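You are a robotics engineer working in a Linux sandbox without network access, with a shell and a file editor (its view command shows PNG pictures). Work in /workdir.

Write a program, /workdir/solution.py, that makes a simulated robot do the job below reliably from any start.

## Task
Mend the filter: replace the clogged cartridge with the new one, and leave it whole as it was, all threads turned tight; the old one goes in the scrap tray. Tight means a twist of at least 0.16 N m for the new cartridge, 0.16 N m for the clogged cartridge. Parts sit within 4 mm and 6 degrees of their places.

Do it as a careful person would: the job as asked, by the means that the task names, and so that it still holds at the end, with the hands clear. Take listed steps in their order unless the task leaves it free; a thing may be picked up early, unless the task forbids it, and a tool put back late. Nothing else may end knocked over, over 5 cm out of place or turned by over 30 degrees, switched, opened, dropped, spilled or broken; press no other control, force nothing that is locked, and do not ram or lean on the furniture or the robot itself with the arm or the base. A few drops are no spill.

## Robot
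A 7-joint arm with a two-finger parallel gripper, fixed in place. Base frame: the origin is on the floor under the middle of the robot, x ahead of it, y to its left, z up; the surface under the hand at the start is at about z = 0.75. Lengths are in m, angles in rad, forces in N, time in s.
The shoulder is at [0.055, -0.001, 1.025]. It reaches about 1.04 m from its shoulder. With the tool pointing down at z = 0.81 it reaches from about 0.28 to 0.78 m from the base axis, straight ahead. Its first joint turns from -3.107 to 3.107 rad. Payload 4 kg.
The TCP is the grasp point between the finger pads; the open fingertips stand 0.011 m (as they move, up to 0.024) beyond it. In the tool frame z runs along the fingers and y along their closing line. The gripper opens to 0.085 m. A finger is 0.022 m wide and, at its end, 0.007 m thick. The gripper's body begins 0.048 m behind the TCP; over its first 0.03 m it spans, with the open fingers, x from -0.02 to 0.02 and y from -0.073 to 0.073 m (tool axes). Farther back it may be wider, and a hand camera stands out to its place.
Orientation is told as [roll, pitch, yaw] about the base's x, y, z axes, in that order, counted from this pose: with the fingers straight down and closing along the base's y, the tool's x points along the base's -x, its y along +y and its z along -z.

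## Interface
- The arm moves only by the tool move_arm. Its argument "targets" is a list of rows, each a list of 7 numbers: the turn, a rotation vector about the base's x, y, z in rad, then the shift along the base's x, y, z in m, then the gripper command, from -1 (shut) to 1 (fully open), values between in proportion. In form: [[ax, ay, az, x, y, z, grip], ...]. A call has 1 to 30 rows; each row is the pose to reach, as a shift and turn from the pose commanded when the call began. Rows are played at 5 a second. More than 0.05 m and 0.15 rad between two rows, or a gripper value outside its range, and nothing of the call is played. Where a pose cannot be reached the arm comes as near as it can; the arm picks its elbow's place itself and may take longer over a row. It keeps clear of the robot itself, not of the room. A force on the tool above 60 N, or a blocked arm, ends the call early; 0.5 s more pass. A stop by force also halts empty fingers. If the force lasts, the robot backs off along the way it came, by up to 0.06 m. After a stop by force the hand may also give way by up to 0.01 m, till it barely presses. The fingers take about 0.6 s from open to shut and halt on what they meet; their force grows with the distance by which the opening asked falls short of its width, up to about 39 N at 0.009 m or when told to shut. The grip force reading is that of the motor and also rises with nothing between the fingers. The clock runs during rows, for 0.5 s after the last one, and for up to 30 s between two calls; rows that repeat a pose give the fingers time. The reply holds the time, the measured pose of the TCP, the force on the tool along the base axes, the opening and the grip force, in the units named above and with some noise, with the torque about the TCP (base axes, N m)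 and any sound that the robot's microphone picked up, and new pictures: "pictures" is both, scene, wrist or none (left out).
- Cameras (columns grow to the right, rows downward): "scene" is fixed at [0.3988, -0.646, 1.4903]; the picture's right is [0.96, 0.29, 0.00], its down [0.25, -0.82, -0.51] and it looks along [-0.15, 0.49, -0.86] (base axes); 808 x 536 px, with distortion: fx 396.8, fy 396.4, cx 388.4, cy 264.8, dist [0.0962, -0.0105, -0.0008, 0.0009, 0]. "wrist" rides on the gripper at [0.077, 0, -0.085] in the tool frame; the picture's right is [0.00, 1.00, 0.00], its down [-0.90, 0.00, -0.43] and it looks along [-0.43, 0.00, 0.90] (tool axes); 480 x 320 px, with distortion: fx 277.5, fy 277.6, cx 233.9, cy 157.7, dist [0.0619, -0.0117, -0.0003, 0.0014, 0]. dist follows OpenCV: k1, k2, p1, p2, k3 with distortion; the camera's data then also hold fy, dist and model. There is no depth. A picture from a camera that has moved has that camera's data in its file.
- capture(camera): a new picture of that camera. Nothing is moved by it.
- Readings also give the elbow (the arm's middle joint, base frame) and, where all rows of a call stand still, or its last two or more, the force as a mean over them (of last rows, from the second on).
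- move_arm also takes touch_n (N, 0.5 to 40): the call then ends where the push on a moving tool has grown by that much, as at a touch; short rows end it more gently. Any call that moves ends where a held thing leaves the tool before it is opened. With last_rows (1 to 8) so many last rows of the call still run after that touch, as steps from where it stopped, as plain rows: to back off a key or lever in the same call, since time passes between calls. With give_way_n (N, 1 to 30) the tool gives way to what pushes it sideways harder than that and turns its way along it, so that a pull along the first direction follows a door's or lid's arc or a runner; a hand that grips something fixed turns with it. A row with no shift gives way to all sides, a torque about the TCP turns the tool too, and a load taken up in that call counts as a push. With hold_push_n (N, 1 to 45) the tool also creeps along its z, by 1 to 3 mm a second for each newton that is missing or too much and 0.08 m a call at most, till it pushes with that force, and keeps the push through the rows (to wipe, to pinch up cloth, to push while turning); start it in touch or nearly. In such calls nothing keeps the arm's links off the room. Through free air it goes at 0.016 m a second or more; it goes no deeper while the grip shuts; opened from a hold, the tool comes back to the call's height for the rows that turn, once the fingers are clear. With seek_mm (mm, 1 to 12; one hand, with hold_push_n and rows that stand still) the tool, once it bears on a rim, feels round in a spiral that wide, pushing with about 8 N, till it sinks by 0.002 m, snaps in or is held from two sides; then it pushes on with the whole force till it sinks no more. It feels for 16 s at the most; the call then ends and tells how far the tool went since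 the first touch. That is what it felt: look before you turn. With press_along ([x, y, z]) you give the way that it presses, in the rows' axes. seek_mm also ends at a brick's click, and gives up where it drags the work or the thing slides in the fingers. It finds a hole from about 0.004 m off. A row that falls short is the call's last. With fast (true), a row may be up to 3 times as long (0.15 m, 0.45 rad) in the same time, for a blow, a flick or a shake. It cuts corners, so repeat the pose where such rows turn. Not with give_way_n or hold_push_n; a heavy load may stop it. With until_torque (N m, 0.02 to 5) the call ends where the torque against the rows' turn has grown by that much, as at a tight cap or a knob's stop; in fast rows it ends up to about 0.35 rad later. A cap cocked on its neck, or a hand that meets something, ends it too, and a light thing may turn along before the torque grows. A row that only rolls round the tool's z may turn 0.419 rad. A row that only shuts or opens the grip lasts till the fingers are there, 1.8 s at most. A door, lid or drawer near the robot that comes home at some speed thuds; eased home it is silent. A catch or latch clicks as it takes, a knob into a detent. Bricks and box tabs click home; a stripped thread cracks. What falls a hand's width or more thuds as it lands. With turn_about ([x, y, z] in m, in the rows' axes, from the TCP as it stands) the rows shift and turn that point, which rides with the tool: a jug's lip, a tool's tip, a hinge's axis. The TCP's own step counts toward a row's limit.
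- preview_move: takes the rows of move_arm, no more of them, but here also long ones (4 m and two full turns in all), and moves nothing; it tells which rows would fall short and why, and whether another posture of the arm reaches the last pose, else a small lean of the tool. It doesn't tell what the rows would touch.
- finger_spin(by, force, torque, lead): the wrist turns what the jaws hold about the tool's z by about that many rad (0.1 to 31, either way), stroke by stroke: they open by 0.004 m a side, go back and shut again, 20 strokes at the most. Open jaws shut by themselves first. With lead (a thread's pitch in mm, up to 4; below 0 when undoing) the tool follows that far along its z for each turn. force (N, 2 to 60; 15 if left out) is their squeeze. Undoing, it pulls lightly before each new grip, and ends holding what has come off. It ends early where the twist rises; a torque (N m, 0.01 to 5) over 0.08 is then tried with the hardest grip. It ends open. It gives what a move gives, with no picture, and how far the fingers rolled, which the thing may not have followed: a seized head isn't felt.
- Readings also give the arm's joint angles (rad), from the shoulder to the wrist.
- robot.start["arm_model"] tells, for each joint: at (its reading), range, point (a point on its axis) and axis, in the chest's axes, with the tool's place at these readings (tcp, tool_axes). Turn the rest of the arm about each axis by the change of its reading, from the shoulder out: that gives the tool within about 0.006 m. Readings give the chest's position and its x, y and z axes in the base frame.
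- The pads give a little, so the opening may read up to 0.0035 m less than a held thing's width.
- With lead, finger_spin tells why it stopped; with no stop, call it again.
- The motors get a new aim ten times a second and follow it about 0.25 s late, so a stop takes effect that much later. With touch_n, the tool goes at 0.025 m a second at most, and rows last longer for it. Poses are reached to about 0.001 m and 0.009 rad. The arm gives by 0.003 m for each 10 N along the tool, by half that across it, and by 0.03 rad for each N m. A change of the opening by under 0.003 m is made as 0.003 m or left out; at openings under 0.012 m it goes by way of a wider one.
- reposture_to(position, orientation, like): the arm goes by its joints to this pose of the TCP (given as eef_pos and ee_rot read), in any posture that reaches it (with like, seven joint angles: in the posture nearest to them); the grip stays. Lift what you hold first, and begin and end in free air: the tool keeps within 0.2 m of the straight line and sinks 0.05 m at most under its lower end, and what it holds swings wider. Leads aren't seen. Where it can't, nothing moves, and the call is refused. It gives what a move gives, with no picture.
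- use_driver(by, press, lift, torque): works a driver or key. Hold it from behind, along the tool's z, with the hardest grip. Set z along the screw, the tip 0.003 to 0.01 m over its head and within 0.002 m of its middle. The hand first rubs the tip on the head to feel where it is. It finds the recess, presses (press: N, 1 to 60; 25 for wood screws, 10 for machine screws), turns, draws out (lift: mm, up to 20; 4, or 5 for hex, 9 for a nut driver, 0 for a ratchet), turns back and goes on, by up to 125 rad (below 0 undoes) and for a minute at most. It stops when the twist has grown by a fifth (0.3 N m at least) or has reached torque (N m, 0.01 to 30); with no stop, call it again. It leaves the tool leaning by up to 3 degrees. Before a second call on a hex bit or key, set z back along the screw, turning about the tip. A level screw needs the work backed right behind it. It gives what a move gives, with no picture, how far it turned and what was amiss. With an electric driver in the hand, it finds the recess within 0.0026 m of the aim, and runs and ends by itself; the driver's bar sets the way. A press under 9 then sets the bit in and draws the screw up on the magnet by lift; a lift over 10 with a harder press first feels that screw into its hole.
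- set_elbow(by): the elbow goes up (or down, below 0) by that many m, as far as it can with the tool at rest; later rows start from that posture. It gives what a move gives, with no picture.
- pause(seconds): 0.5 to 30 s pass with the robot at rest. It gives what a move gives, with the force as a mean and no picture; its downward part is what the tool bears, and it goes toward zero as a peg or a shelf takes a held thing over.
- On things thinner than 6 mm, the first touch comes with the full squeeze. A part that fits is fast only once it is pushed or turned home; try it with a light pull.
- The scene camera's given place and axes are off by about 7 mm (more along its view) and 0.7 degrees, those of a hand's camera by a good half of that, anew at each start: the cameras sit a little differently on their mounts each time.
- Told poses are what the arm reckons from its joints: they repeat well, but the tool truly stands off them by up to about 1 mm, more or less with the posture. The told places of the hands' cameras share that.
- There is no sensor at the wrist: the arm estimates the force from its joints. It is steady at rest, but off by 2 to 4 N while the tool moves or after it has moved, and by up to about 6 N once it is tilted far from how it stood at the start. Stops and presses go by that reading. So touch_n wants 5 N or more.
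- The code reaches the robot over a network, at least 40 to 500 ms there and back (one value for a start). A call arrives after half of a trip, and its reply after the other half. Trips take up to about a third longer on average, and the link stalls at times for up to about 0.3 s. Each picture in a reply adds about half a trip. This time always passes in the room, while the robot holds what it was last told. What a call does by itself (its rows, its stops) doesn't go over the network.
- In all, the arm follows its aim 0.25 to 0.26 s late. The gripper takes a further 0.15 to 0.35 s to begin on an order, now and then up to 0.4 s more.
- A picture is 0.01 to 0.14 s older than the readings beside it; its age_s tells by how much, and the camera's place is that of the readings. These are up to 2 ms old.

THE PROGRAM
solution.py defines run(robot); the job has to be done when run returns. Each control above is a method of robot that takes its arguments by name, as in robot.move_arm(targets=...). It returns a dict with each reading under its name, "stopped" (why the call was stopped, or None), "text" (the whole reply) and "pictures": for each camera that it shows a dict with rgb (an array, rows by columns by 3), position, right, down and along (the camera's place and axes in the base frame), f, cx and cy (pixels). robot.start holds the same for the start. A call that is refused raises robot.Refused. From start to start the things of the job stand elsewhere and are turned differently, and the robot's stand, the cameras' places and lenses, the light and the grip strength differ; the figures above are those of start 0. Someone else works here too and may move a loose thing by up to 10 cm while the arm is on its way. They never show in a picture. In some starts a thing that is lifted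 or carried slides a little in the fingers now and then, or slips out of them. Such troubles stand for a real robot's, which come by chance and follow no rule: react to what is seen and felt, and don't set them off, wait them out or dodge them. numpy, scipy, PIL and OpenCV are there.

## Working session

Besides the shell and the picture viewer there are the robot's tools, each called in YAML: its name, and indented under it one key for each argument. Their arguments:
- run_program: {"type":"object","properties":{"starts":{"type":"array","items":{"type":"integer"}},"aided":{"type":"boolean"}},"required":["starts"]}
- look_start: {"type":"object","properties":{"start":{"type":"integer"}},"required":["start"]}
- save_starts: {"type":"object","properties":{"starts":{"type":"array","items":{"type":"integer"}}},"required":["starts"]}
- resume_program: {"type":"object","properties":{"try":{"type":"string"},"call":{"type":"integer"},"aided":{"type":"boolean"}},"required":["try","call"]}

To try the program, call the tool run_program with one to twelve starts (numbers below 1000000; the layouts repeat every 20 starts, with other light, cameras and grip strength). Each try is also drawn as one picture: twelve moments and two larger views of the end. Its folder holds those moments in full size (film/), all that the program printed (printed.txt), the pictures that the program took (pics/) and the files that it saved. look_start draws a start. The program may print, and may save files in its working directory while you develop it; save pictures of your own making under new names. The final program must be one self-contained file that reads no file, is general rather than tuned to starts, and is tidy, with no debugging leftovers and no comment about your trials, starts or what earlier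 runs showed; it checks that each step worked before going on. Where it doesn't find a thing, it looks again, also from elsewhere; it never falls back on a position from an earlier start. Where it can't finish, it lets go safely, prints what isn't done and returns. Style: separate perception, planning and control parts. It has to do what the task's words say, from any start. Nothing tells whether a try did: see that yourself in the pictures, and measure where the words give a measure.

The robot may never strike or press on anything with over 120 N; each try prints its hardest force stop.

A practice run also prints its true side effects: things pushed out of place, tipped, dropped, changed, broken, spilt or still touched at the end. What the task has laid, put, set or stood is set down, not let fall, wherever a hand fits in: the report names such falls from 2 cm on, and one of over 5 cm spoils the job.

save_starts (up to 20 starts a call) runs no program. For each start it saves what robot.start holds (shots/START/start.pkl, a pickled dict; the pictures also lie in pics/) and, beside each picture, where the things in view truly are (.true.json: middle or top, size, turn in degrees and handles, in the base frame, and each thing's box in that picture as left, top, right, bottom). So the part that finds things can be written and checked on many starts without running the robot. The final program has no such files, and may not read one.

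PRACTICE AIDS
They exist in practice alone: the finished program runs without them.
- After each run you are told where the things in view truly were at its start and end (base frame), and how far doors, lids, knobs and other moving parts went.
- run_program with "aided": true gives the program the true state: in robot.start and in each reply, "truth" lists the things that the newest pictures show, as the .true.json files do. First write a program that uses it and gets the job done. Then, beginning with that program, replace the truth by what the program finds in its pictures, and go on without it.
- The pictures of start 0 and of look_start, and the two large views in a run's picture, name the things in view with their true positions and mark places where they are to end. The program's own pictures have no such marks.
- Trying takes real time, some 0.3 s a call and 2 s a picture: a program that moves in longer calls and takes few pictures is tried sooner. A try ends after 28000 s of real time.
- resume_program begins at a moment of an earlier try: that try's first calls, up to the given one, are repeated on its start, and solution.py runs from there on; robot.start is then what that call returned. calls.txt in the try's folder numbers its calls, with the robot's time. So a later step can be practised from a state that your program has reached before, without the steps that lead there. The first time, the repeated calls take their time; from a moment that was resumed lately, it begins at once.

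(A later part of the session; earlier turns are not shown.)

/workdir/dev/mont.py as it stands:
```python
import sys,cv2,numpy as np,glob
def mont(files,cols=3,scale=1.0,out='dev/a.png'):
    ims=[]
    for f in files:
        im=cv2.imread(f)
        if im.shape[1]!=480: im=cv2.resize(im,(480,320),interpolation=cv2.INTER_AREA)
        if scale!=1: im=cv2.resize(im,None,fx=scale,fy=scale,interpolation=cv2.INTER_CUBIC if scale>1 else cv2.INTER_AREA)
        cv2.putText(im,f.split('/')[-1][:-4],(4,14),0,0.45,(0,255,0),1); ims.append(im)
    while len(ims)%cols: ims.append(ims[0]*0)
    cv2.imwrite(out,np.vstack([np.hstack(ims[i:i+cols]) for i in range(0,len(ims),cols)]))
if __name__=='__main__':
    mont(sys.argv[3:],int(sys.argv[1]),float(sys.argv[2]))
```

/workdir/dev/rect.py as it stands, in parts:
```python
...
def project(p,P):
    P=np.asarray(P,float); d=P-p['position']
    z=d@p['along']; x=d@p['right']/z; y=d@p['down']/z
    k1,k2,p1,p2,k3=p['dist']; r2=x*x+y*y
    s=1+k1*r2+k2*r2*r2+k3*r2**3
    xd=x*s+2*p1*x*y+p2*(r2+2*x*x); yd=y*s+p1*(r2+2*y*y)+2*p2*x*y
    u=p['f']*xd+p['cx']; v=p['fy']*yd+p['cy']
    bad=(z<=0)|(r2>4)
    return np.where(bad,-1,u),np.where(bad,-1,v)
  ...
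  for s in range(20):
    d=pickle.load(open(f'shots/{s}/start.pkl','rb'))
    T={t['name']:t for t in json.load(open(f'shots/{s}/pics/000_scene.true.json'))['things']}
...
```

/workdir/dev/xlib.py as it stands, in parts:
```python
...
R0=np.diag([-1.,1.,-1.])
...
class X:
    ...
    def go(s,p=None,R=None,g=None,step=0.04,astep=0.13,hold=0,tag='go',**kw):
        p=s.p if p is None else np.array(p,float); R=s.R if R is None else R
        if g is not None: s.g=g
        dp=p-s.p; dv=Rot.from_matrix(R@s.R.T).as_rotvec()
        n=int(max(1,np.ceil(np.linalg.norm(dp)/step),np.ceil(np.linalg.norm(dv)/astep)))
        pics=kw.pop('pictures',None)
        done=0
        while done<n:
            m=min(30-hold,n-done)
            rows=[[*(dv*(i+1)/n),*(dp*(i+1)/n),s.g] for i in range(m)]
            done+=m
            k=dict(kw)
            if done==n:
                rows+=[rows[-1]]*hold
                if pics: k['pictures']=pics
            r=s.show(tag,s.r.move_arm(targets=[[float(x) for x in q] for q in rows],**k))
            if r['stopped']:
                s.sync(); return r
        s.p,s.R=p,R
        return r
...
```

View /workdir/dev/a.png

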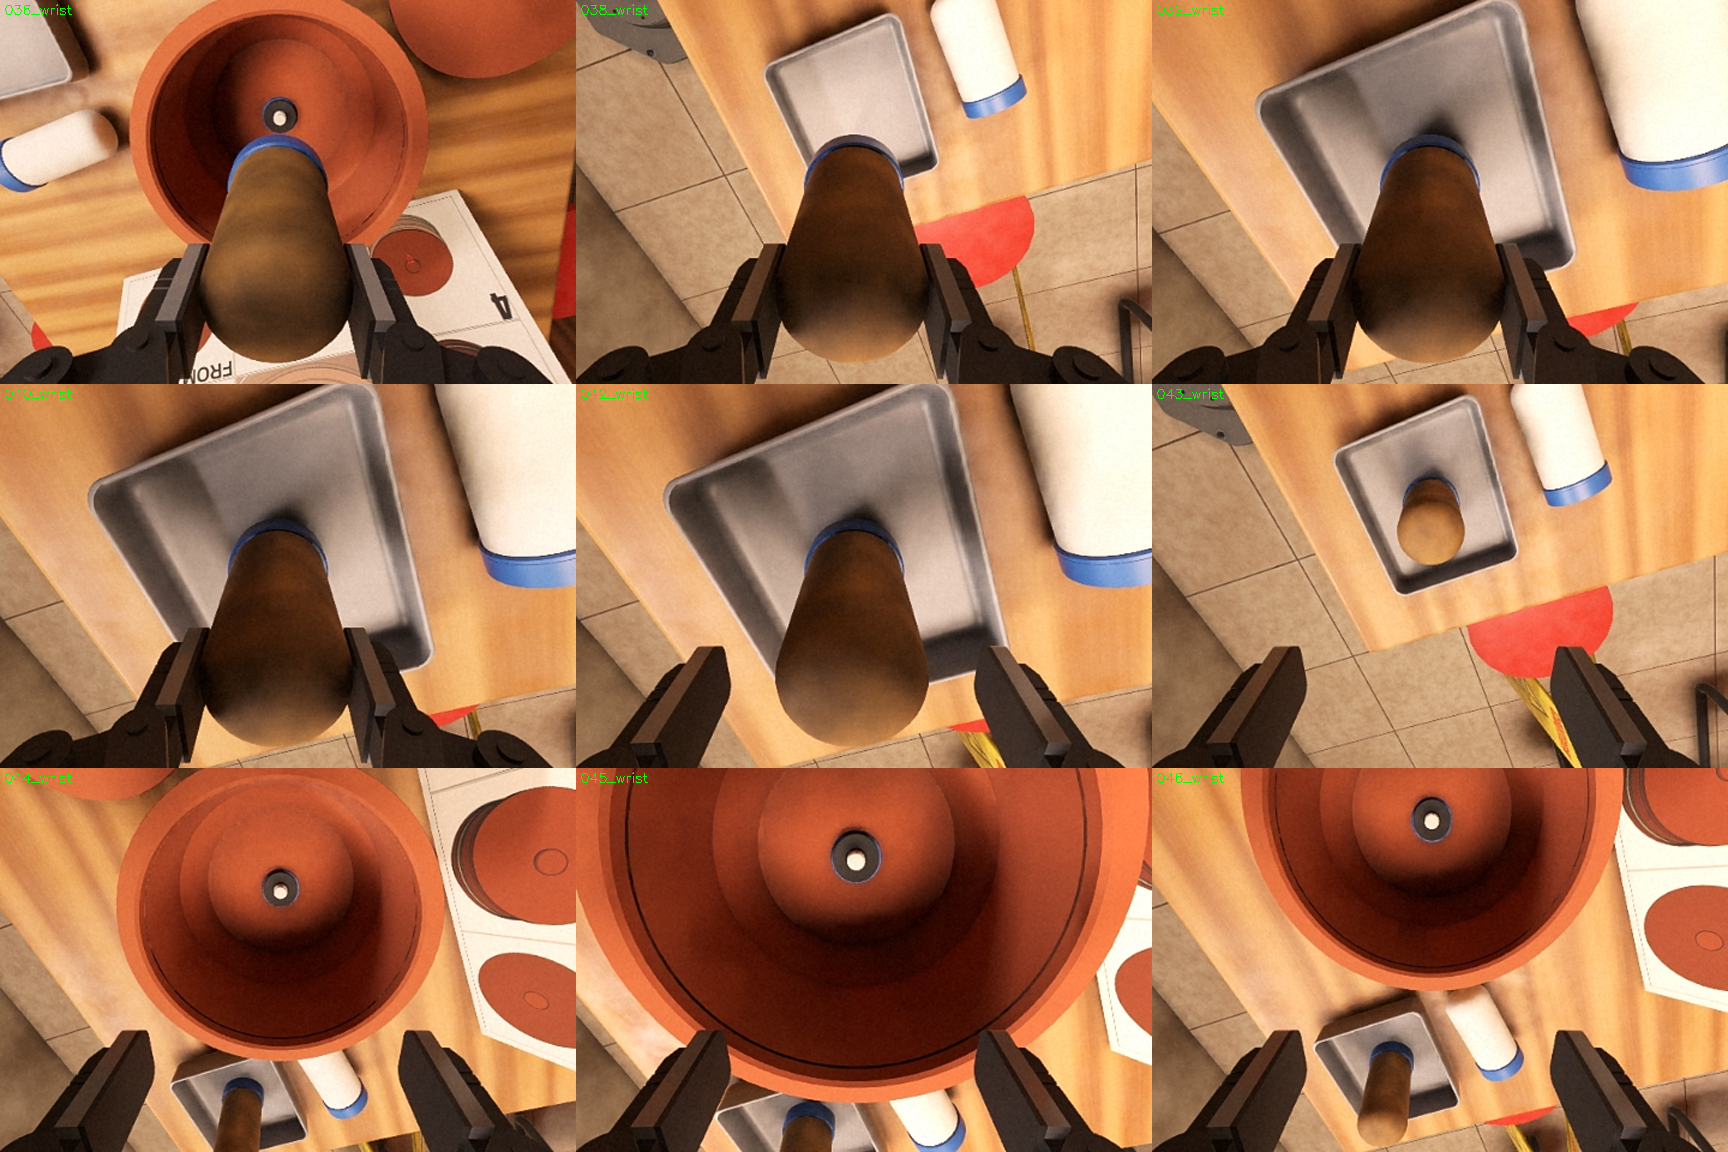

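```bash
cd /workdir; cat > dev/handshape.py <<'E'
import sys; sys.path.insert(0,'dev')
import pickle,cv2,numpy as np
from rect import project
from xlib import *
def ortho(r,p,axis):
    P=np.array(r['eef_pos']); R=Rot.from_euler('xyz',r['ee_rot']).as_matrix()@R0
    I,J=np.mgrid[0:440,0:300]
    z=-0.40+I*0.001; a=(J-150)*0.001
    W=P+a[...,None]*R[:,axis]+z[...,None]*R[:,2]
    u,v=project(p,W)
    im=cv2.remap(p['rgb'][:,:,::-1].copy(),u.astype('f4'),v.astype('f4'),cv2.INTER_CUBIC)
    im=(255*(im/255.)**0.7).astype('u1')
    im=cv2.resize(im,None,fx=1.6,fy=1.6)
    for k in range(0,440,50): cv2.line(im,(0,int(k*1.6)),(480,int(k*1.6)),(0,255,0),1); cv2.putText(im,str(k-400),(0,int(k*1.6)+12),0,.4,(0,255,255))
    for k in range(0,300,50): cv2.line(im,(int(k*1.6),0),(int(k*1.6),720),(0,255,0),1)
    print(R.T@(p['position']-P))
    return im
ims=[]
for s in (7,14,17):
    d=pickle.load(open(f'shots/{s}/start.pkl','rb')); ims.append(ortho(d,d['pictures']['scene'],0))
d=pickle.load(open(f'shots/18/start.pkl','rb')); ims.append(ortho(d,d['pictures']['scene'],1))
cv2.imwrite('dev/a.png',np.hstack(ims))
E
python3 dev/handshape.py
```

```text
[-0.09038782 -0.27427309 -0.34272556]
[-0.0251  0.4747 -0.3591]
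[-0.14650431 -0.2181     -0.3520077 ]
[ 2.951  -1.9643 -0.6138]
```

View /workdir/dev/a.png

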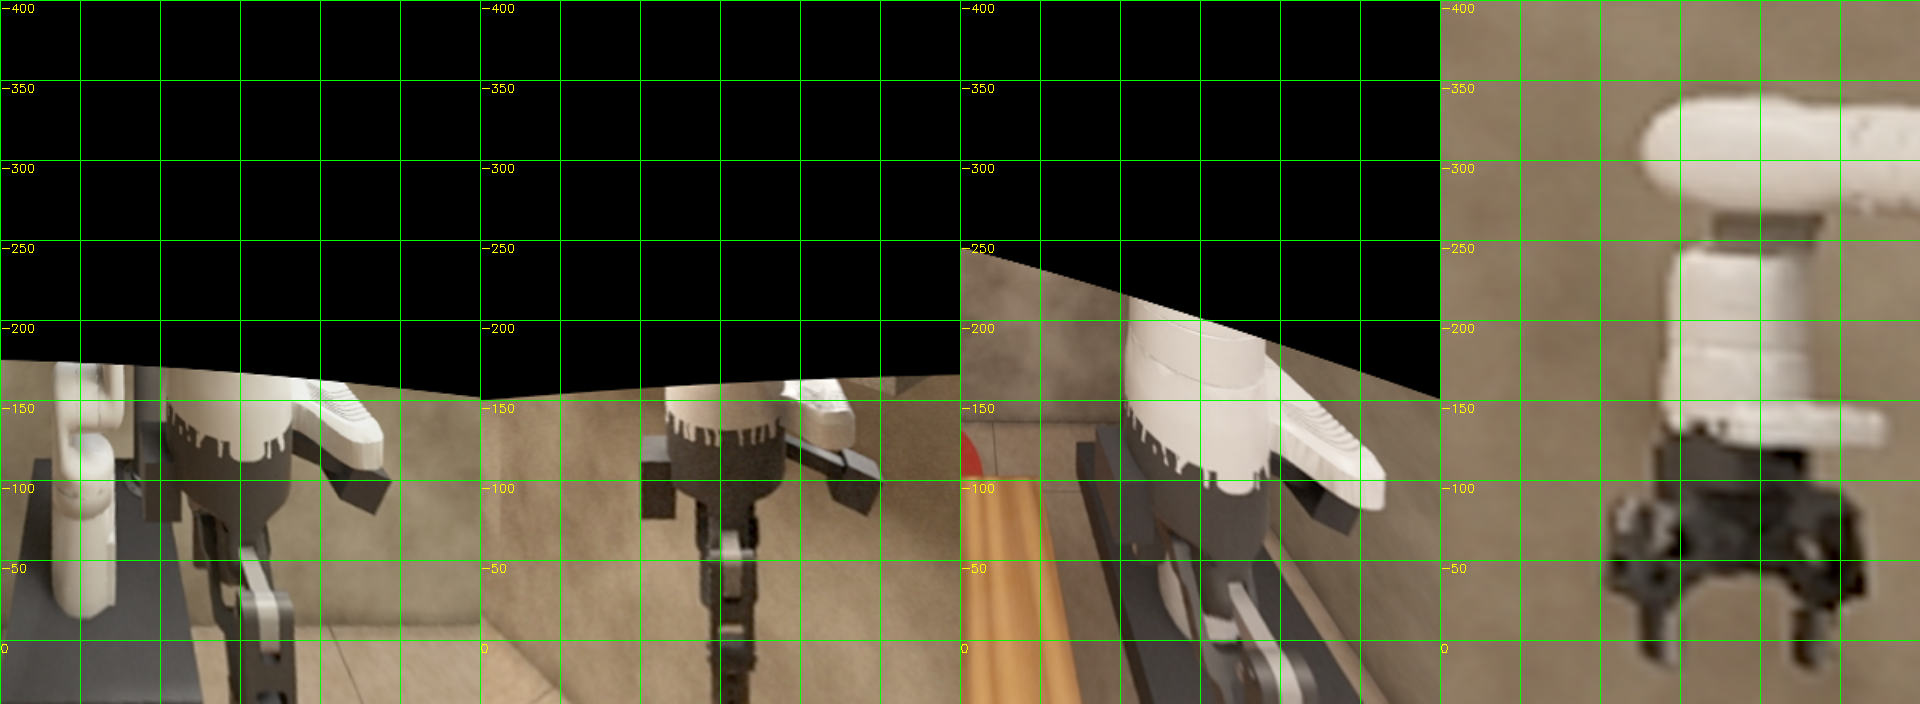

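```bash
cd /workdir; mkdir -p src; cat > src/a_head.py <<'E'
"""Replace the clogged cartridge of a clay water filter.

The new cartridge is stood upright, the lid is set aside, the clogged cartridge is
unscrewed and stood in the scrap tray, the new one is screwed on tight and the lid
is put back.  The file has four parts: geometry, perception, planning and control.
"""
from dataclasses import dataclass, replace

import cv2
import numpy as np
from scipy.optimize import least_squares
from scipy.spatial.transform import Rotation

# =============================================================================
# Geometry
# =============================================================================

TABLE_Z = 0.75
UP = np.array([0.0, 0.0, 1.0])
TOOL_DOWN = np.diag([-1.0, 1.0, -1.0])
MAX_OPENING = 0.085

SHOULDER = np.array([0.055, 0.0, 1.025])
UPPER_ARM, FOREARM, HAND_LENGTH = 0.421, 0.314, 0.309
MAX_REACH = 0.722                       # from the shoulder to the wrist
CAMERA_AT = np.array([0.077, 0.0, -0.085])
CAMERA_AXIS = np.array([-0.431, 0.0, 0.902])
CAMERA_SLANT = np.arcsin(0.431)


def unit(v):
    return v / np.maximum(np.linalg.norm(v, axis=-1, keepdims=True), 1e-12)


def wrap(angle):
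    return (angle + np.pi) % (2 * np.pi) - np.pi


def turn(rotvec):
    return Rotation.from_rotvec(rotvec).as_matrix()


def turn_between(a, b):
    """Rotation vector, in base axes, that takes orientation a to orientation b."""
    return Rotation.from_matrix(b @ a.T).as_rotvec()


def bearing(angle):
    angle = np.asarray(angle, float)
    return np.stack([np.cos(angle), np.sin(angle), np.zeros_like(angle)], -1)


def at_height(xy, z):
    xy = np.asarray(xy, float)[..., :2]
    return np.concatenate([xy, np.broadcast_to(z, xy.shape[:-1])[..., None]], -1)


def apart(a, b):
    """Distance in the plane of the table."""
    return np.linalg.norm(np.asarray(a)[..., :2] - np.asarray(b)[..., :2], axis=-1)


def azimuth(point):
    point = np.asarray(point)
    return np.arctan2(point[..., 1] - SHOULDER[1], point[..., 0] - SHOULDER[0])


def tool_axes(heading, lean=0.0):
    """Tool down with its camera facing the heading, the fingers leant that way."""
    return turn(UP * heading) @ turn([0.0, -lean, 0.0]) @ TOOL_DOWN


def swing_and_heading(axes):
    """Splits a tool orientation into a tilt about a level axis and a heading."""
    pivot = np.cross(-UP, axes[:, 2])
    swing = unit(pivot) * np.arctan2(np.linalg.norm(pivot), -axes[2, 2])
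    upright = turn(-swing) @ axes
    return swing, np.arctan2(-upright[1, 0], -upright[0, 0])


@dataclass
class Pose:
    p: np.ndarray
    R: np.ndarray

    def shifted(self, by):
        return Pose(self.p + by, self.R)

    def advanced(self, by):
        return self.shifted(by * self.R[:, 2])

    @property
    def wrist(self):
        return self.p - HAND_LENGTH * self.R[:, 2]

E
cat > src/c_kin.py <<'E'

def arm_posture(p, R):
    """Wrist, elbow and joint angles of the elbow-up posture, for one pose or many."""
    z = R[..., 2]
    wrist = p - HAND_LENGTH * z
    span = np.linalg.norm(wrist - SHOULDER, axis=-1)
    d = np.clip(span, 0.15, UPPER_ARM + FOREARM - 1e-4)
    line = unit(wrist - SHOULDER)
    side = unit(np.cross(UP, line))
    rise = np.arccos((UPPER_ARM ** 2 + d ** 2 - FOREARM ** 2) / (2 * UPPER_ARM * d))[..., None]
    upper = np.cos(rise) * line + np.sin(rise) * np.cross(line, side)
    elbow = SHOULDER + UPPER_ARM * upper
    fore = unit(wrist - elbow)
    hinge = unit(np.cross(fore, z))

    def angle(a, b, about):
        return np.arctan2((np.cross(a, b) * about).sum(-1), (a * b).sum(-1))

    joints = np.stack([azimuth(wrist), angle(UP, upper, side), np.zeros_like(d),
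                       angle(upper, fore, side), -angle(side, hinge, fore),
                       angle(fore, z, hinge), -angle(np.cross(z, hinge), R[..., 0], z)], -1)
    return span, wrist, elbow, joints


def strain(p, R):
    """0 for an easy pose, rising to 1 where the arm is at one of its limits."""
    span, _, _, q = arm_posture(p, R)
    ramps = [(span - 0.67) / (MAX_REACH - 0.67), (0.36 - span) / 0.08,
             (np.abs(q[..., 4]) - 1.6) / 0.8, (0.6 - q[..., 5]) / 0.3,
             (q[..., 5] - 1.7) / 0.25, (np.abs(q[..., 6]) - 2.2) / 0.55]
    return np.maximum(np.max(ramps, axis=0), 0.0)


def within_reach(pose, margin=0.008):
    """The pose, drawn in towards the robot if the wrist would be too far out."""
    offset = pose.wrist - SHOULDER
    allowed = np.sqrt(max((MAX_REACH - margin) ** 2 - offset[2] ** 2, 0.04))
    excess = np.hypot(*offset[:2]) - allowed
    return pose.shifted(-max(excess, 0.0) * bearing(azimuth(pose.wrist)))


def camera_pose(eye, heading, lean):
    """Tool pose that puts the hand camera at the given point."""
    R = tool_axes(heading, lean)
    return Pose(eye - R @ CAMERA_AT, R)


def looking_at(target, distance, heading, lean=0.0):
    R = tool_axes(heading, lean)
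    return camera_pose(target - distance * R @ CAMERA_AXIS, heading, lean)


def route(a, b, roll=None):
    """Poses from a to b; the hand turns the way that keeps its last joint off the stop.

    roll is that joint's reading at a, where it is known.
    """
    (swing_a, heading_a), (swing_b, heading_b) = swing_and_heading(a.R), swing_and_heading(b.R)
    roll_b = arm_posture(b.p, b.R)[3][6]
    if roll is None:
        roll = arm_posture(a.p, a.R)[3][6]
    expected = roll_b - roll + wrap(azimuth(b.wrist) - azimuth(a.wrist))
    change = expected + wrap(heading_b - heading_a - expected)
    count = int(max(np.linalg.norm(b.p - a.p) / 0.03, abs(change) / 0.12,
                    np.linalg.norm(swing_b - swing_a) / 0.12)) + 1
    poses = []
    for t in np.arange(1, count) / count:
        R = turn(swing_a + t * (swing_b - swing_a)) @ tool_axes(heading_a + t * change)
        poses.append(within_reach(Pose(a.p + t * (b.p - a.p), R), margin=0.0))
    return poses + [b]

E
cat > dev/arm0.py <<'E'
import pickle
class Arm:
    def __init__(self, robot):
        self.robot=robot; self.log=[]; self.grip=1.0
        self.note('start',robot.start); self.aim=self.pose
    def note(self,tag,reply):
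        if 'eef_pos' in reply: self.state=reply
        self.log.append((tag,dict(reply)))
        return reply
    @property
    def pose(self):
        return Pose(np.array(self.state['eef_pos']),Rotation.from_euler('xyz',self.state['ee_rot']).as_matrix()@TOOL_DOWN)
    def follow(self,poses,hold=0,pictures=None,tag='go',step=0.04,**kw):
        rows=[]; last=self.aim
        for q in poses:
            dv=turn_between(last.R,q.R); dp=q.p-last.p
            n=int(max(np.linalg.norm(dp)/step,np.linalg.norm(dv)/0.14))+1
            rows+=[Pose(last.p+dp*t,turn(dv*t)@last.R) for t in np.arange(1,n+1)/n]; last=q
        rows+=[last]*hold
        while rows:
            n=next((i for i,q in enumerate(rows[:30]) if np.linalg.norm(turn_between(self.aim.R,q.R))>2.8),30)
            batch,rows=rows[:n],rows[n:]
            k=dict(kw)
            if not rows and pictures: k['pictures']=pictures
            r=self.note(tag,self.robot.move_arm(targets=[[*map(float,turn_between(self.aim.R,q.R)),*map(float,q.p-self.aim.p),self.grip] for q in batch],**k))
            if r['stopped']:
                print(tag,r['stopped']); self.aim=self.pose; return r
            self.aim=batch[-1]
        return r
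    def go(self,pose,**kw):
        r=self.follow(route(self.aim,pose,self.state['joint angles'][6]),**kw)
        print(kw.get('tag'),'err',np.round(self.pose.p-pose.p,4),np.round(turn_between(pose.R,self.pose.R),3),r['joint angles'],np.round(arm_posture(pose.p,pose.R)[3],2),round(float(strain(pose.p,pose.R)),2))
        return r
    def repost(self,pose):
        e=Rotation.from_matrix(pose.R@TOOL_DOWN).as_euler('xyz')
        r=self.note('repost',self.robot.reposture_to(position=[float(v) for v in pose.p],orientation=[float(v) for v in e],like=[float(v) for v in arm_posture(pose.p,pose.R)[3]]))
        print('repost',r['stopped'],r['time'],r['joint angles'],np.round(self.pose.p-pose.p,4))
        self.aim=pose
    def save(self): pickle.dump(self.log,open('log.pkl','wb'))
E
cat > dev/e4.py <<'E'
def run(robot):
    arm=Arm(robot)
    try:
        T={t['name']:t for t in robot.start['truth']}
        pot=np.array(T['clay filter lid']['centre']); az=azimuth(pot); d=apart(pot,SHOULDER)
        for k,(da,r,lean) in enumerate(((0.5,0.47,0.0),(0,0.52,-0.05),(-0.5,0.55,-0.15))):
            eye=at_height(SHOULDER+r*bearing(az+da),1.33)
            pose=within_reach(camera_pose(eye,az+da+np.pi,lean-CAMERA_SLANT))
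            if k==0: arm.repost(pose)
            arm.go(pose,hold=2,pictures='wrist',tag='over')
        for h,dist in ((-1.6,0.21),(0,0.3),(1.6,0.21)):
            pose=within_reach(looking_at(pot,dist,az+np.pi+h,0 if h else -0.3))
            arm.go(pose,hold=2,pictures='wrist',tag='lid')
    finally:
        arm.save()
E
cat src/a_head.py src/c_kin.py dev/arm0.py dev/e4.py > solution.py
```

```text
(no output)
```

run_program:
  starts: [0,1,14,11]
  aided: true

```text
start 0: the program ran to its end; ended at 25 s after 7 calls; force stops 0; side effects: none; picture: runs/006_start0/film.png
truly, at the start (base frame, m): clay filter pot middle [0.302, -0.512, 0.82], turned -135.0 degrees; clay filter lid middle [0.302, -0.512, 0.908], turned -135.0 degrees; new cartridge middle [0.133, -0.656, 0.776], turned 54.0 degrees; scrap tray top [0.032, -0.588, 0.754], turned -134.0 degrees; scrap tray middle [0.032, -0.588, 0.767], turned -134.0 degrees
truly, at the end (base frame, m): clay filter pot middle [0.302, -0.512, 0.82], turned -135.0 degrees; clay filter lid middle [0.302, -0.512, 0.908], turned -135.0 degrees; new cartridge middle [0.133, -0.656, 0.776], turned 54.0 degrees; scrap tray top [0.032, -0.588, 0.754], turned -134.0 degrees; leaflet middle [0.454, -0.703, 0.883], turned -130.0 degrees; scrap tray middle [0.032, -0.588, 0.767], turned -134.0 degrees
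repost None 6.1 [-0.953, -0.019, -0.305, 1.417, -0.019, 1.295, 0.026] [-0.0005  0.0004  0.0005]
over err [-0.0005  0.0002  0.0003] [ 0.002 -0.004  0.   ] [-0.953, -0.019, -0.305, 1.417, -0.019, 1.295, 0.026] [-0.62 -0.01  0.    1.41  0.    1.29 -0.  ] 0.0
over err [ 0.0002 -0.0002 -0.0002] [ 0.     0.003 -0.001] [-1.159, 0.079, -0.028, 1.342, 0.0, 1.225, 0.01] [-1.12  0.08  0.    1.34  0.    1.22 -0.  ] 0.0
over err [-0.0001  0.0002 -0.    ] [-0.001  0.002  0.001] [-1.414, 0.108, 0.264, 1.37, -0.059, 1.07, 0.059] [-1.62  0.11  0.    1.36  0.    1.07 -0.  ] 0.0
lid err [ 0.      0.0005 -0.0002] [-0.001  0.002  0.006] [-1.04, 0.649, 0.236, 1.052, -0.14, 1.454, -1.47] [-1.15  0.66  0.    1.04 -0.    1.45 -1.58] 0.0
lid err [-0.0001 -0.0001  0.0001] [-0.001  0.002 -0.002] [-1.182, 0.382, -0.077, 1.25, 0.035, 1.211, -0.014] [-1.12  0.39  0.    1.24  0.    1.21 -0.  ] 0.0
lid err [-0.0005 -0.0002 -0.0002] [-0.003 -0.001  0.003] [-1.295, 0.681, -0.401, 1.04, 0.25, 1.461, 1.431] [-1.1   0.66  0.    1.04 -0.    1.45  1.58] 0.0

start 1: the program ran to its end; ended at 26 s after 7 calls; force stops 0; side effects: none; picture: runs/006_start1/film.png
truly, at the start (base frame, m): clay filter pot middle [0.421, -0.49, 0.82], turned -142.0 degrees; clay filter lid middle [0.421, -0.49, 0.908], turned -142.0 degrees; new cartridge middle [0.279, -0.831, 0.776], turned -179.0 degrees; scrap tray top [0.189, -0.548, 0.754], turned -141.0 degrees
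truly, at the end (base frame, m): clay filter pot middle [0.421, -0.49, 0.82], turned -142.0 degrees; clay filter lid middle [0.421, -0.49, 0.908], turned -142.0 degrees; new cartridge middle [0.279, -0.831, 0.776], turned -179.0 degrees; scrap tray top [0.189, -0.548, 0.754], turned -141.0 degrees; scrap tray middle [0.189, -0.548, 0.767], turned -141.0 degrees; leaflet middle [0.682, -0.706, 0.883], turned -128.0 degrees
repost None 7.4 [-0.129, -0.037, 0.297, 1.435, 0.01, 1.293, -0.002] [-0.0002  0.0002  0.0003]
over err [-0.0002  0.0001  0.0002] [ 0.    -0.004 -0.001] [-0.129, -0.037, 0.297, 1.435, 0.01, 1.295, -0.002] [-0.43 -0.01  0.    1.41 -0.    1.29  0.  ] 0.0
over err [-0.0004 -0.0003 -0.0003] [0.004 0.001 0.006] [-0.426, 0.072, 0.585, 1.36, -0.08, 1.23, 0.082] [-0.93  0.08  0.    1.34 -0.    1.22  0.  ] 0.0
over err [-0.0002  0.0001 -0.0001] [ 0.002 -0.001  0.001] [-0.752, 0.124, 0.827, 1.384, -0.18, 1.084, 0.154] [-1.43  0.11  0.    1.36  0.    1.07 -0.  ] 0.0
lid err [-0.     -0.     -0.0005] [0.002 0.001 0.004] [-0.675, 0.838, 0.803, 0.829, -0.565, 1.642, -1.288] [-0.95  0.78  0.    0.79 -0.    1.57 -1.58] 0.18
lid err [ 0.     -0.0002 -0.0001] [0.002 0.003 0.   ] [-0.648, 0.515, 0.548, 1.091, -0.319, 1.309, 0.208] [-0.93  0.5   0.    1.07 -0.    1.27  0.  ] 0.0
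lid err [-0.0001 -0.0008  0.0003] [-0.004 -0.001 -0.005] [-0.834, 0.771, 0.216, 0.819, -0.148, 1.56, 1.658] [-0.91  0.78  0.    0.79 -0.    1.57  1.58] 0.18

start 14: the program ran to its end; ended at 28 s after 7 calls; force stops 0; side effects: none; picture: runs/006_start14/film.png
truly, at the start (base frame, m): clay filter pot middle [0.546, 0.413, 0.82], turned -81.0 degrees; clay filter lid middle [0.546, 0.413, 0.908], turned -81.0 degrees; new cartridge middle [0.879, 0.306, 0.776], turned -25.0 degrees; scrap tray top [0.696, 0.177, 0.754], turned -140.0 degrees
truly, at the end (base frame, m): clay filter pot middle [0.546, 0.413, 0.82], turned -81.0 degrees; clay filter lid middle [0.546, 0.413, 0.908], turned -81.0 degrees; new cartridge middle [0.879, 0.306, 0.776], turned -25.0 degrees; scrap tray top [0.696, 0.177, 0.754], turned -140.0 degrees; scrap tray middle [0.696, 0.177, 0.767], turned -140.0 degrees; leaflet middle [0.822, 0.645, 0.883], turned -41.0 degrees
repost None 9.3 [0.983, -0.01, -0.225, 1.408, 0.003, 1.299, -0.01] [ 0.      0.0005 -0.0003]
over err [ 0.0002  0.0003 -0.0001] [-0.001  0.    -0.002] [0.983, -0.01, -0.223, 1.408, 0.003, 1.299, -0.01] [ 1.2  -0.01  0.    1.41  0.    1.29 -0.  ] 0.0
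over err [ 0.0006  0.0002 -0.0002] [0.    0.005 0.006] [0.703, 0.077, 0.005, 1.346, -0.005, 1.229, 0.005] [ 0.7   0.08  0.    1.34  0.    1.22 -0.  ] 0.0
over err [ 0.0001 -0.0003  0.0003] [ 0.004 -0.001  0.004] [0.398, 0.096, 0.234, 1.384, -0.047, 1.068, 0.04] [ 0.2   0.11  0.    1.36  0.    1.07 -0.  ] 0.0
lid err [-0.0007  0.0003 -0.0004] [-0.004  0.     0.003] [0.771, 0.885, 0.314, 0.602, -0.239, 1.679, -1.491] [ 0.68  0.9   0.    0.56  0.    1.68 -1.58] 0.7
lid err [-0.0003 -0.0001  0.0004] [0.001 0.002 0.003] [0.705, 0.572, 0.005, 0.941, -0.005, 1.33, 0.002] [ 0.7   0.58  0.    0.92  0.    1.33 -0.  ] 0.0
lid err [-0.0005  0.     -0.0001] [-0.004 -0.003 -0.001] [0.651, 0.895, -0.276, 0.592, 0.22, 1.67, 1.494] [ 0.72  0.9   0.    0.56 -0.    1.68  1.58] 0.7

start 11: the program ran to its end; ended at 25 s after 7 calls; force stops 0; side effects: none; picture: runs/006_start11/film.png
truly, at the start (base frame, m): clay filter pot middle [0.247, -0.379, 0.82], turned -133.0 degrees; clay filter lid middle [0.247, -0.379, 0.908], turned -133.0 degrees; new cartridge middle [0.148, -0.68, 0.776], turned 131.0 degrees; scrap tray top [0.068, -0.515, 0.754], turned -147.0 degrees; scrap tray middle [0.068, -0.515, 0.767], turned -147.0 degrees
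truly, at the end (base frame, m): clay filter pot middle [0.247, -0.379, 0.82], turned -133.0 degrees; clay filter lid middle [0.247, -0.379, 0.908], turned -133.0 degrees; new cartridge middle [0.148, -0.68, 0.776], turned 131.0 degrees; scrap tray top [0.068, -0.515, 0.754], turned -147.0 degrees; scrap tray middle [0.068, -0.515, 0.767], turned -147.0 degrees
repost None 6.4 [-0.761, -0.023, -0.141, 1.421, -0.01, 1.293, 0.014] [-0.     -0.0001 -0.0002]
over err [-0.     -0.0002 -0.0002] [-0.    -0.004 -0.005] [-0.761, -0.021, -0.141, 1.421, -0.01, 1.295, 0.014] [-0.6  -0.01  0.    1.41  0.    1.29 -0.  ] 0.0
over err [-0.0004 -0.0006 -0.0002] [ 0.001  0.001 -0.002] [-0.993, 0.075, 0.143, 1.346, -0.028, 1.227, 0.033] [-1.1   0.08  0.    1.34  0.    1.22 -0.  ] 0.0
over err [ 0.0001  0.0004 -0.    ] [ 0.    -0.003  0.003] [-1.264, 0.11, 0.421, 1.374, -0.098, 1.075, 0.087] [-1.6   0.11  0.    1.36 -0.    1.07  0.  ] 0.0
lid err [ 0.0001 -0.0005  0.0002] [ 0.003 -0.001 -0.002] [-0.915, 0.309, 0.318, 1.611, -0.101, 1.239, -1.454] [-1.13  0.31  0.    1.6  -0.    1.23 -1.57] 0.0
lid err [-0.0005  0.     -0.0007] [-0.001 -0.003 -0.002] [-0.977, 0.031, 0.15, 1.698, -0.016, 1.11, 0.028] [-1.1   0.04  0.    1.69  0.    1.11 -0.  ] 0.0
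lid err [ 0.0001 -0.0006  0.0002] [-0.004 -0.002  0.   ] [-1.122, 0.304, -0.052, 1.606, 0.016, 1.229, 1.567] [-1.07  0.31  0.    1.6   0.    1.23  1.57] 0.0
```

```bash
cd /workdir; ls runs; python3 dev/mont.py 6 0.66 $(for d in $(ls -d runs/* | tail -4); do ls $d/pics/*wrist.png | tail -n 6; done)
```

```text
002_start1
003_start0
004_start0
005_start0
006_start0
006_start1
006_start11
006_start14
```

View /workdir/dev/a.png

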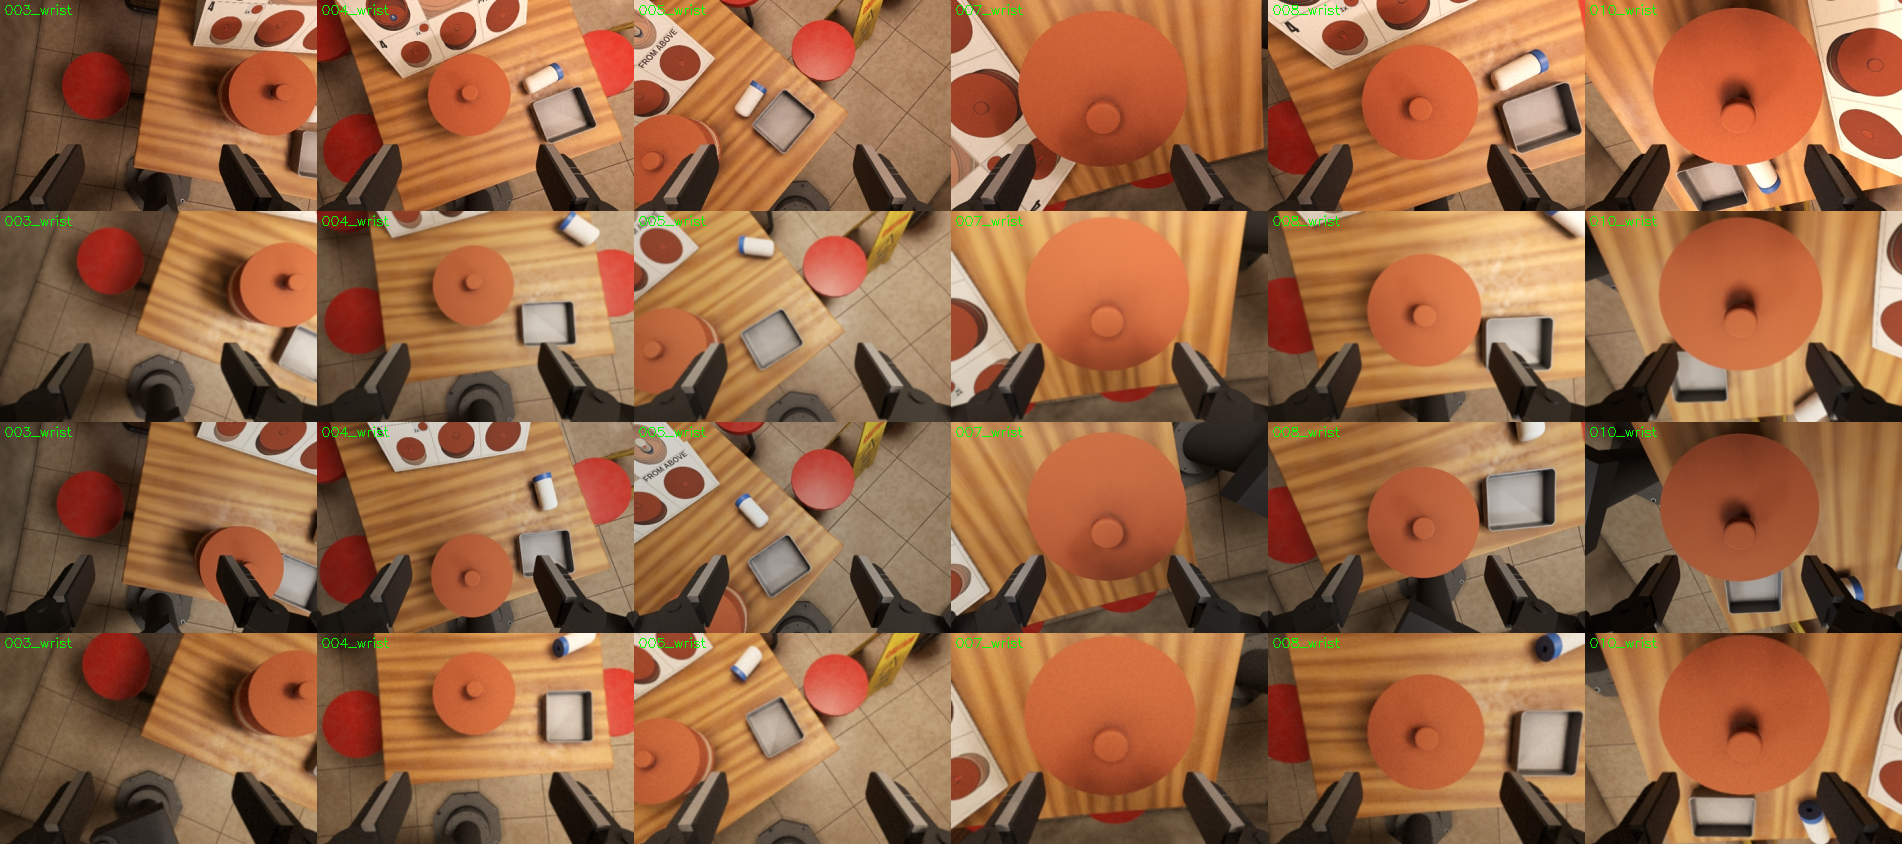

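```bash
cd /workdir; sed -i "/print(kw.get('tag'),'err'/d; /print('repost'/d" dev/arm0.py; cat > dev/e4.py <<'E'
def run(robot):
    arm=Arm(robot)
    try:
        T={t['name']:t for t in robot.start['truth']}
        pot=np.array(T['clay filter lid']['centre']); az=azimuth(pot); d=apart(pot,SHOULDER)
        for k,(da,r,lean) in enumerate(((0.0,0.40,0.05),(0.38,0.52,-0.05),(0,0.55,-0.3),(-0.45,0.55,-0.15))):
            eye=at_height(SHOULDER+r*bearing(az+da),1.33)
            pose=within_reach(camera_pose(eye,az+da+np.pi,lean-CAMERA_SLANT))
            if k==0: arm.repost(pose)
            arm.go(pose,hold=2,pictures='wrist',tag='over')
        for h,dist in ((1.6,0.21),(-1.6,0.21)):
            pose=within_reach(looking_at(pot,dist,az+np.pi+h,0 if h else -0.3))
            arm.go(pose,hold=2,pictures='wrist',tag='lid')
    finally:
        arm.save()
E
cat src/a_head.py src/c_kin.py dev/arm0.py dev/e4.py > solution.py
```

```text
(no output)
```

run_program:
  starts: [20,21,22,23,24,25,26,27,28,29,30,31]
  aided: true

```text
start 20: the program ran to its end; ended at 25 s after 8 calls; force stops 0; side effects: none; picture: runs/007_start20/film.png
truly, at the start (base frame, m): clay filter pot middle [0.302, -0.512, 0.82], turned -135.0 degrees; clay filter lid middle [0.302, -0.512, 0.908], turned -135.0 degrees; new cartridge middle [0.133, -0.656, 0.776], turned 54.0 degrees; scrap tray top [0.032, -0.588, 0.754], turned -134.0 degrees; scrap tray middle [0.032, -0.588, 0.767], turned -134.0 degrees
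truly, at the end (base frame, m): clay filter pot middle [0.302, -0.512, 0.82], turned -135.0 degrees; clay filter lid middle [0.302, -0.512, 0.908], turned -135.0 degrees; new cartridge middle [0.133, -0.656, 0.776], turned 54.0 degrees; scrap tray top [0.032, -0.588, 0.754], turned -134.0 degrees; leaflet middle [0.454, -0.703, 0.883], turned -130.0 degrees; scrap tray middle [0.032, -0.588, 0.767], turned -134.0 degrees

start 21: the program ran to its end; ended at 27 s after 8 calls; force stops 0; side effects: none; picture: runs/007_start21/film.png
truly, at the start (base frame, m): clay filter pot middle [0.421, -0.49, 0.82], turned -142.0 degrees; clay filter lid middle [0.421, -0.49, 0.908], turned -142.0 degrees; new cartridge middle [0.279, -0.831, 0.776], turned -179.0 degrees; scrap tray top [0.189, -0.548, 0.754], turned -141.0 degrees; scrap tray middle [0.189, -0.548, 0.767], turned -141.0 degrees
truly, at the end (base frame, m): clay filter pot middle [0.421, -0.49, 0.82], turned -142.0 degrees; clay filter lid middle [0.421, -0.49, 0.908], turned -142.0 degrees; new cartridge middle [0.279, -0.831, 0.776], turned -179.0 degrees; scrap tray top [0.189, -0.548, 0.754], turned -141.0 degrees; scrap tray middle [0.189, -0.548, 0.767], turned -141.0 degrees; leaflet middle [0.682, -0.706, 0.883], turned -128.0 degrees

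start 22: the program ran to its end; ended at 28 s after 8 calls; force stops 0; side effects: none; picture: runs/007_start22/film.png
truly, at the start (base frame, m): clay filter pot middle [0.599, -0.196, 0.82], turned -140.0 degrees; clay filter lid middle [0.599, -0.196, 0.908], turned -140.0 degrees; new cartridge middle [0.629, -0.487, 0.776], turned 174.0 degrees; scrap tray top [0.45, -0.486, 0.754], turned -83.0 degrees; scrap tray middle [0.45, -0.486, 0.767], turned -83.0 degrees
truly, at the end (base frame, m): clay filter pot middle [0.599, -0.196, 0.82], turned -140.0 degrees; clay filter lid middle [0.599, -0.196, 0.908], turned -140.0 degrees; new cartridge middle [0.629, -0.487, 0.776], turned 174.0 degrees; scrap tray top [0.45, -0.486, 0.754], turned -83.0 degrees; leaflet middle [0.882, -0.162, 0.883], turned -98.0 degrees; scrap tray middle [0.45, -0.486, 0.767], turned -83.0 degrees

start 23: the program ran to its end; ended at 28 s after 8 calls; force stops 0; side effects: none; picture: runs/007_start23/film.png
truly, at the start (base frame, m): clay filter pot middle [0.349, -0.485, 0.82], turned -146.0 degrees; clay filter lid middle [0.349, -0.485, 0.908], turned -146.0 degrees; new cartridge middle [0.281, -0.696, 0.776], turned -148.0 degrees; scrap tray top [0.135, -0.598, 0.754], turned -144.0 degrees; scrap tray middle [0.135, -0.598, 0.767], turned -144.0 degrees
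truly, at the end (base frame, m): clay filter lid middle [0.349, -0.485, 0.908], turned -146.0 degrees; new cartridge middle [0.281, -0.696, 0.776], turned -148.0 degrees; scrap tray middle [0.135, -0.598, 0.767], turned -144.0 degrees; leaflet middle [0.624, -0.636, 0.883], turned -135.0 degrees

start 24: the program ran to its end; ended at 31 s after 8 calls; force stops 0; side effects: none; picture: runs/007_start24/film.png
truly, at the start (base frame, m): clay filter pot middle [0.247, -0.523, 0.82], turned 161.0 degrees; clay filter lid middle [0.247, -0.523, 0.908], turned 161.0 degrees; new cartridge middle [0.183, -0.764, 0.776], turned 103.0 degrees; scrap tray top [0.006, -0.622, 0.754], turned -134.0 degrees; leaflet middle [0.532, -0.661, 0.883], turned -139.0 degrees
truly, at the end (base frame, m): clay filter pot middle [0.247, -0.523, 0.82], turned 161.0 degrees; clay filter lid middle [0.247, -0.523, 0.908], turned 161.0 degrees; new cartridge middle [0.183, -0.764, 0.776], turned 103.0 degrees; scrap tray top [0.006, -0.622, 0.754], turned -134.0 degrees; scrap tray middle [0.006, -0.622, 0.767], turned -134.0 degrees; leaflet middle [0.532, -0.661, 0.883], turned -139.0 degrees

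start 25: the program ran to its end; ended at 28 s after 8 calls; force stops 0; side effects: none; picture: runs/007_start25/film.png
truly, at the start (base frame, m): clay filter pot middle [0.382, -0.487, 0.82], turned -115.0 degrees; clay filter lid middle [0.382, -0.487, 0.908], turned -115.0 degrees; new cartridge middle [0.313, -0.723, 0.776], turned -127.0 degrees; scrap tray top [0.159, -0.62, 0.754], turned -121.0 degrees
truly, at the end (base frame, m): clay filter lid middle [0.382, -0.487, 0.908], turned -115.0 degrees; new cartridge middle [0.313, -0.723, 0.776], turned -127.0 degrees; leaflet middle [0.603, -0.668, 0.883], turned -140.0 degrees; scrap tray middle [0.159, -0.62, 0.767], turned -121.0 degrees

start 26: the program ran to its end; ended at 27 s after 8 calls; force stops 0; side effects: none; picture: runs/007_start26/film.png
truly, at the start (base frame, m): clay filter pot middle [0.371, -0.398, 0.82], turned -149.0 degrees; clay filter lid middle [0.371, -0.398, 0.908], turned -149.0 degrees; new cartridge middle [0.206, -0.663, 0.776], turned -85.0 degrees; scrap tray top [0.069, -0.487, 0.754], turned -160.0 degrees; scrap tray middle [0.069, -0.487, 0.767], turned -160.0 degrees
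truly, at the end (base frame, m): clay filter pot middle [0.371, -0.398, 0.82], turned -149.0 degrees; clay filter lid middle [0.371, -0.398, 0.908], turned -149.0 degrees; new cartridge middle [0.206, -0.663, 0.776], turned -85.0 degrees; scrap tray top [0.069, -0.487, 0.754], turned -160.0 degrees; leaflet middle [0.527, -0.649, 0.883], turned -133.0 degrees; scrap tray middle [0.069, -0.487, 0.767], turned -160.0 degrees

start 27: the program ran to its end; ended at 30 s after 8 calls; force stops 0; side effects: none; picture: runs/007_start27/film.png
truly, at the start (base frame, m): clay filter pot middle [0.255, -0.589, 0.82], turned 165.0 degrees; clay filter lid middle [0.255, -0.589, 0.908], turned 165.0 degrees; new cartridge middle [0.005, -0.759, 0.776], turned -32.0 degrees; scrap tray top [0.011, -0.563, 0.754], turned 163.0 degrees; scrap tray middle [0.011, -0.563, 0.767], turned 163.0 degrees
truly, at the end (base frame, m): clay filter pot middle [0.255, -0.589, 0.82], turned 165.0 degrees; clay filter lid middle [0.255, -0.589, 0.908], turned 165.0 degrees; scrap tray top [0.011, -0.563, 0.754], turned 163.0 degrees; scrap tray middle [0.011, -0.563, 0.767], turned 163.0 degrees; leaflet middle [0.361, -0.882, 0.883], turned 178.0 degrees

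start 28: the program ran to its end; ended at 30 s after 8 calls; force stops 0; side effects: none; picture: runs/007_start28/film.png
truly, at the start (base frame, m): clay filter pot middle [0.285, -0.373, 0.82], turned 176.0 degrees; clay filter lid middle [0.285, -0.373, 0.908], turned 176.0 degrees; new cartridge middle [0.176, -0.59, 0.776], turned 20.0 degrees; scrap tray top [0.026, -0.477, 0.754], turned -127.0 degrees
truly, at the end (base frame, m): clay filter pot middle [0.285, -0.373, 0.82], turned 176.0 degrees; clay filter lid middle [0.285, -0.373, 0.908], turned 176.0 degrees; new cartridge middle [0.176, -0.59, 0.776], turned 20.0 degrees; scrap tray top [0.026, -0.477, 0.754], turned -127.0 degrees; scrap tray middle [0.026, -0.477, 0.767], turned -127.0 degrees; leaflet middle [0.514, -0.615, 0.883], turned -127.0 degrees

start 29: the program ran to its end; ended at 27 s after 8 calls; force stops 0; side effects: none; picture: runs/007_start29/film.png
truly, at the start (base frame, m): clay filter pot middle [0.347, -0.421, 0.82], turned 179.0 degrees; clay filter lid middle [0.347, -0.421, 0.908], turned 179.0 degrees; new cartridge middle [0.219, -0.68, 0.776], turned -2.0 degrees; scrap tray top [0.088, -0.518, 0.754], turned -157.0 degrees; scrap tray middle [0.088, -0.518, 0.767], turned -157.0 degrees
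truly, at the end (base frame, m): clay filter pot middle [0.347, -0.421, 0.82], turned 179.0 degrees; clay filter lid middle [0.347, -0.421, 0.908], turned 179.0 degrees; new cartridge middle [0.219, -0.68, 0.776], turned -2.0 degrees; scrap tray top [0.088, -0.518, 0.754], turned -157.0 degrees; scrap tray middle [0.088, -0.518, 0.767], turned -157.0 degrees; leaflet middle [0.623, -0.63, 0.883], turned -135.0 degrees

start 30: the program ran to its end; ended at 30 s after 8 calls; force stops 0; side effects: none; picture: runs/007_start30/film.png
truly, at the start (base frame, m): clay filter pot middle [0.351, -0.305, 0.82], turned -169.0 degrees; clay filter lid middle [0.351, -0.305, 0.908], turned -169.0 degrees; new cartridge middle [0.246, -0.648, 0.776], turned 24.0 degrees; scrap tray top [0.134, -0.426, 0.754], turned -121.0 degrees; scrap tray middle [0.134, -0.426, 0.767], turned -121.0 degrees
truly, at the end (base frame, m): clay filter pot middle [0.351, -0.305, 0.82], turned -169.0 degrees; clay filter lid middle [0.351, -0.305, 0.908], turned -169.0 degrees; new cartridge middle [0.246, -0.648, 0.776], turned 24.0 degrees; scrap tray top [0.134, -0.426, 0.754], turned -121.0 degrees; scrap tray middle [0.134, -0.426, 0.767], turned -121.0 degrees; leaflet middle [0.597, -0.583, 0.883], turned -132.0 degrees

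start 31: the program ran to its end; ended at 27 s after 8 calls; force stops 0; side effects: none; picture: runs/007_start31/film.png
truly, at the start (base frame, m): clay filter pot middle [0.247, -0.379, 0.82], turned -133.0 degrees; clay filter lid middle [0.247, -0.379, 0.908], turned -133.0 degrees; new cartridge middle [0.148, -0.68, 0.776], turned 131.0 degrees; scrap tray top [0.068, -0.515, 0.754], turned -147.0 degrees; scrap tray middle [0.068, -0.515, 0.767], turned -147.0 degrees
truly, at the end (base frame, m): clay filter pot middle [0.247, -0.379, 0.82], turned -133.0 degrees; clay filter lid middle [0.247, -0.379, 0.908], turned -133.0 degrees; new cartridge middle [0.148, -0.68, 0.776], turned 131.0 degrees; scrap tray top [0.068, -0.515, 0.754], turned -147.0 degrees; scrap tray middle [0.068, -0.515, 0.767], turned -147.0 degrees
```

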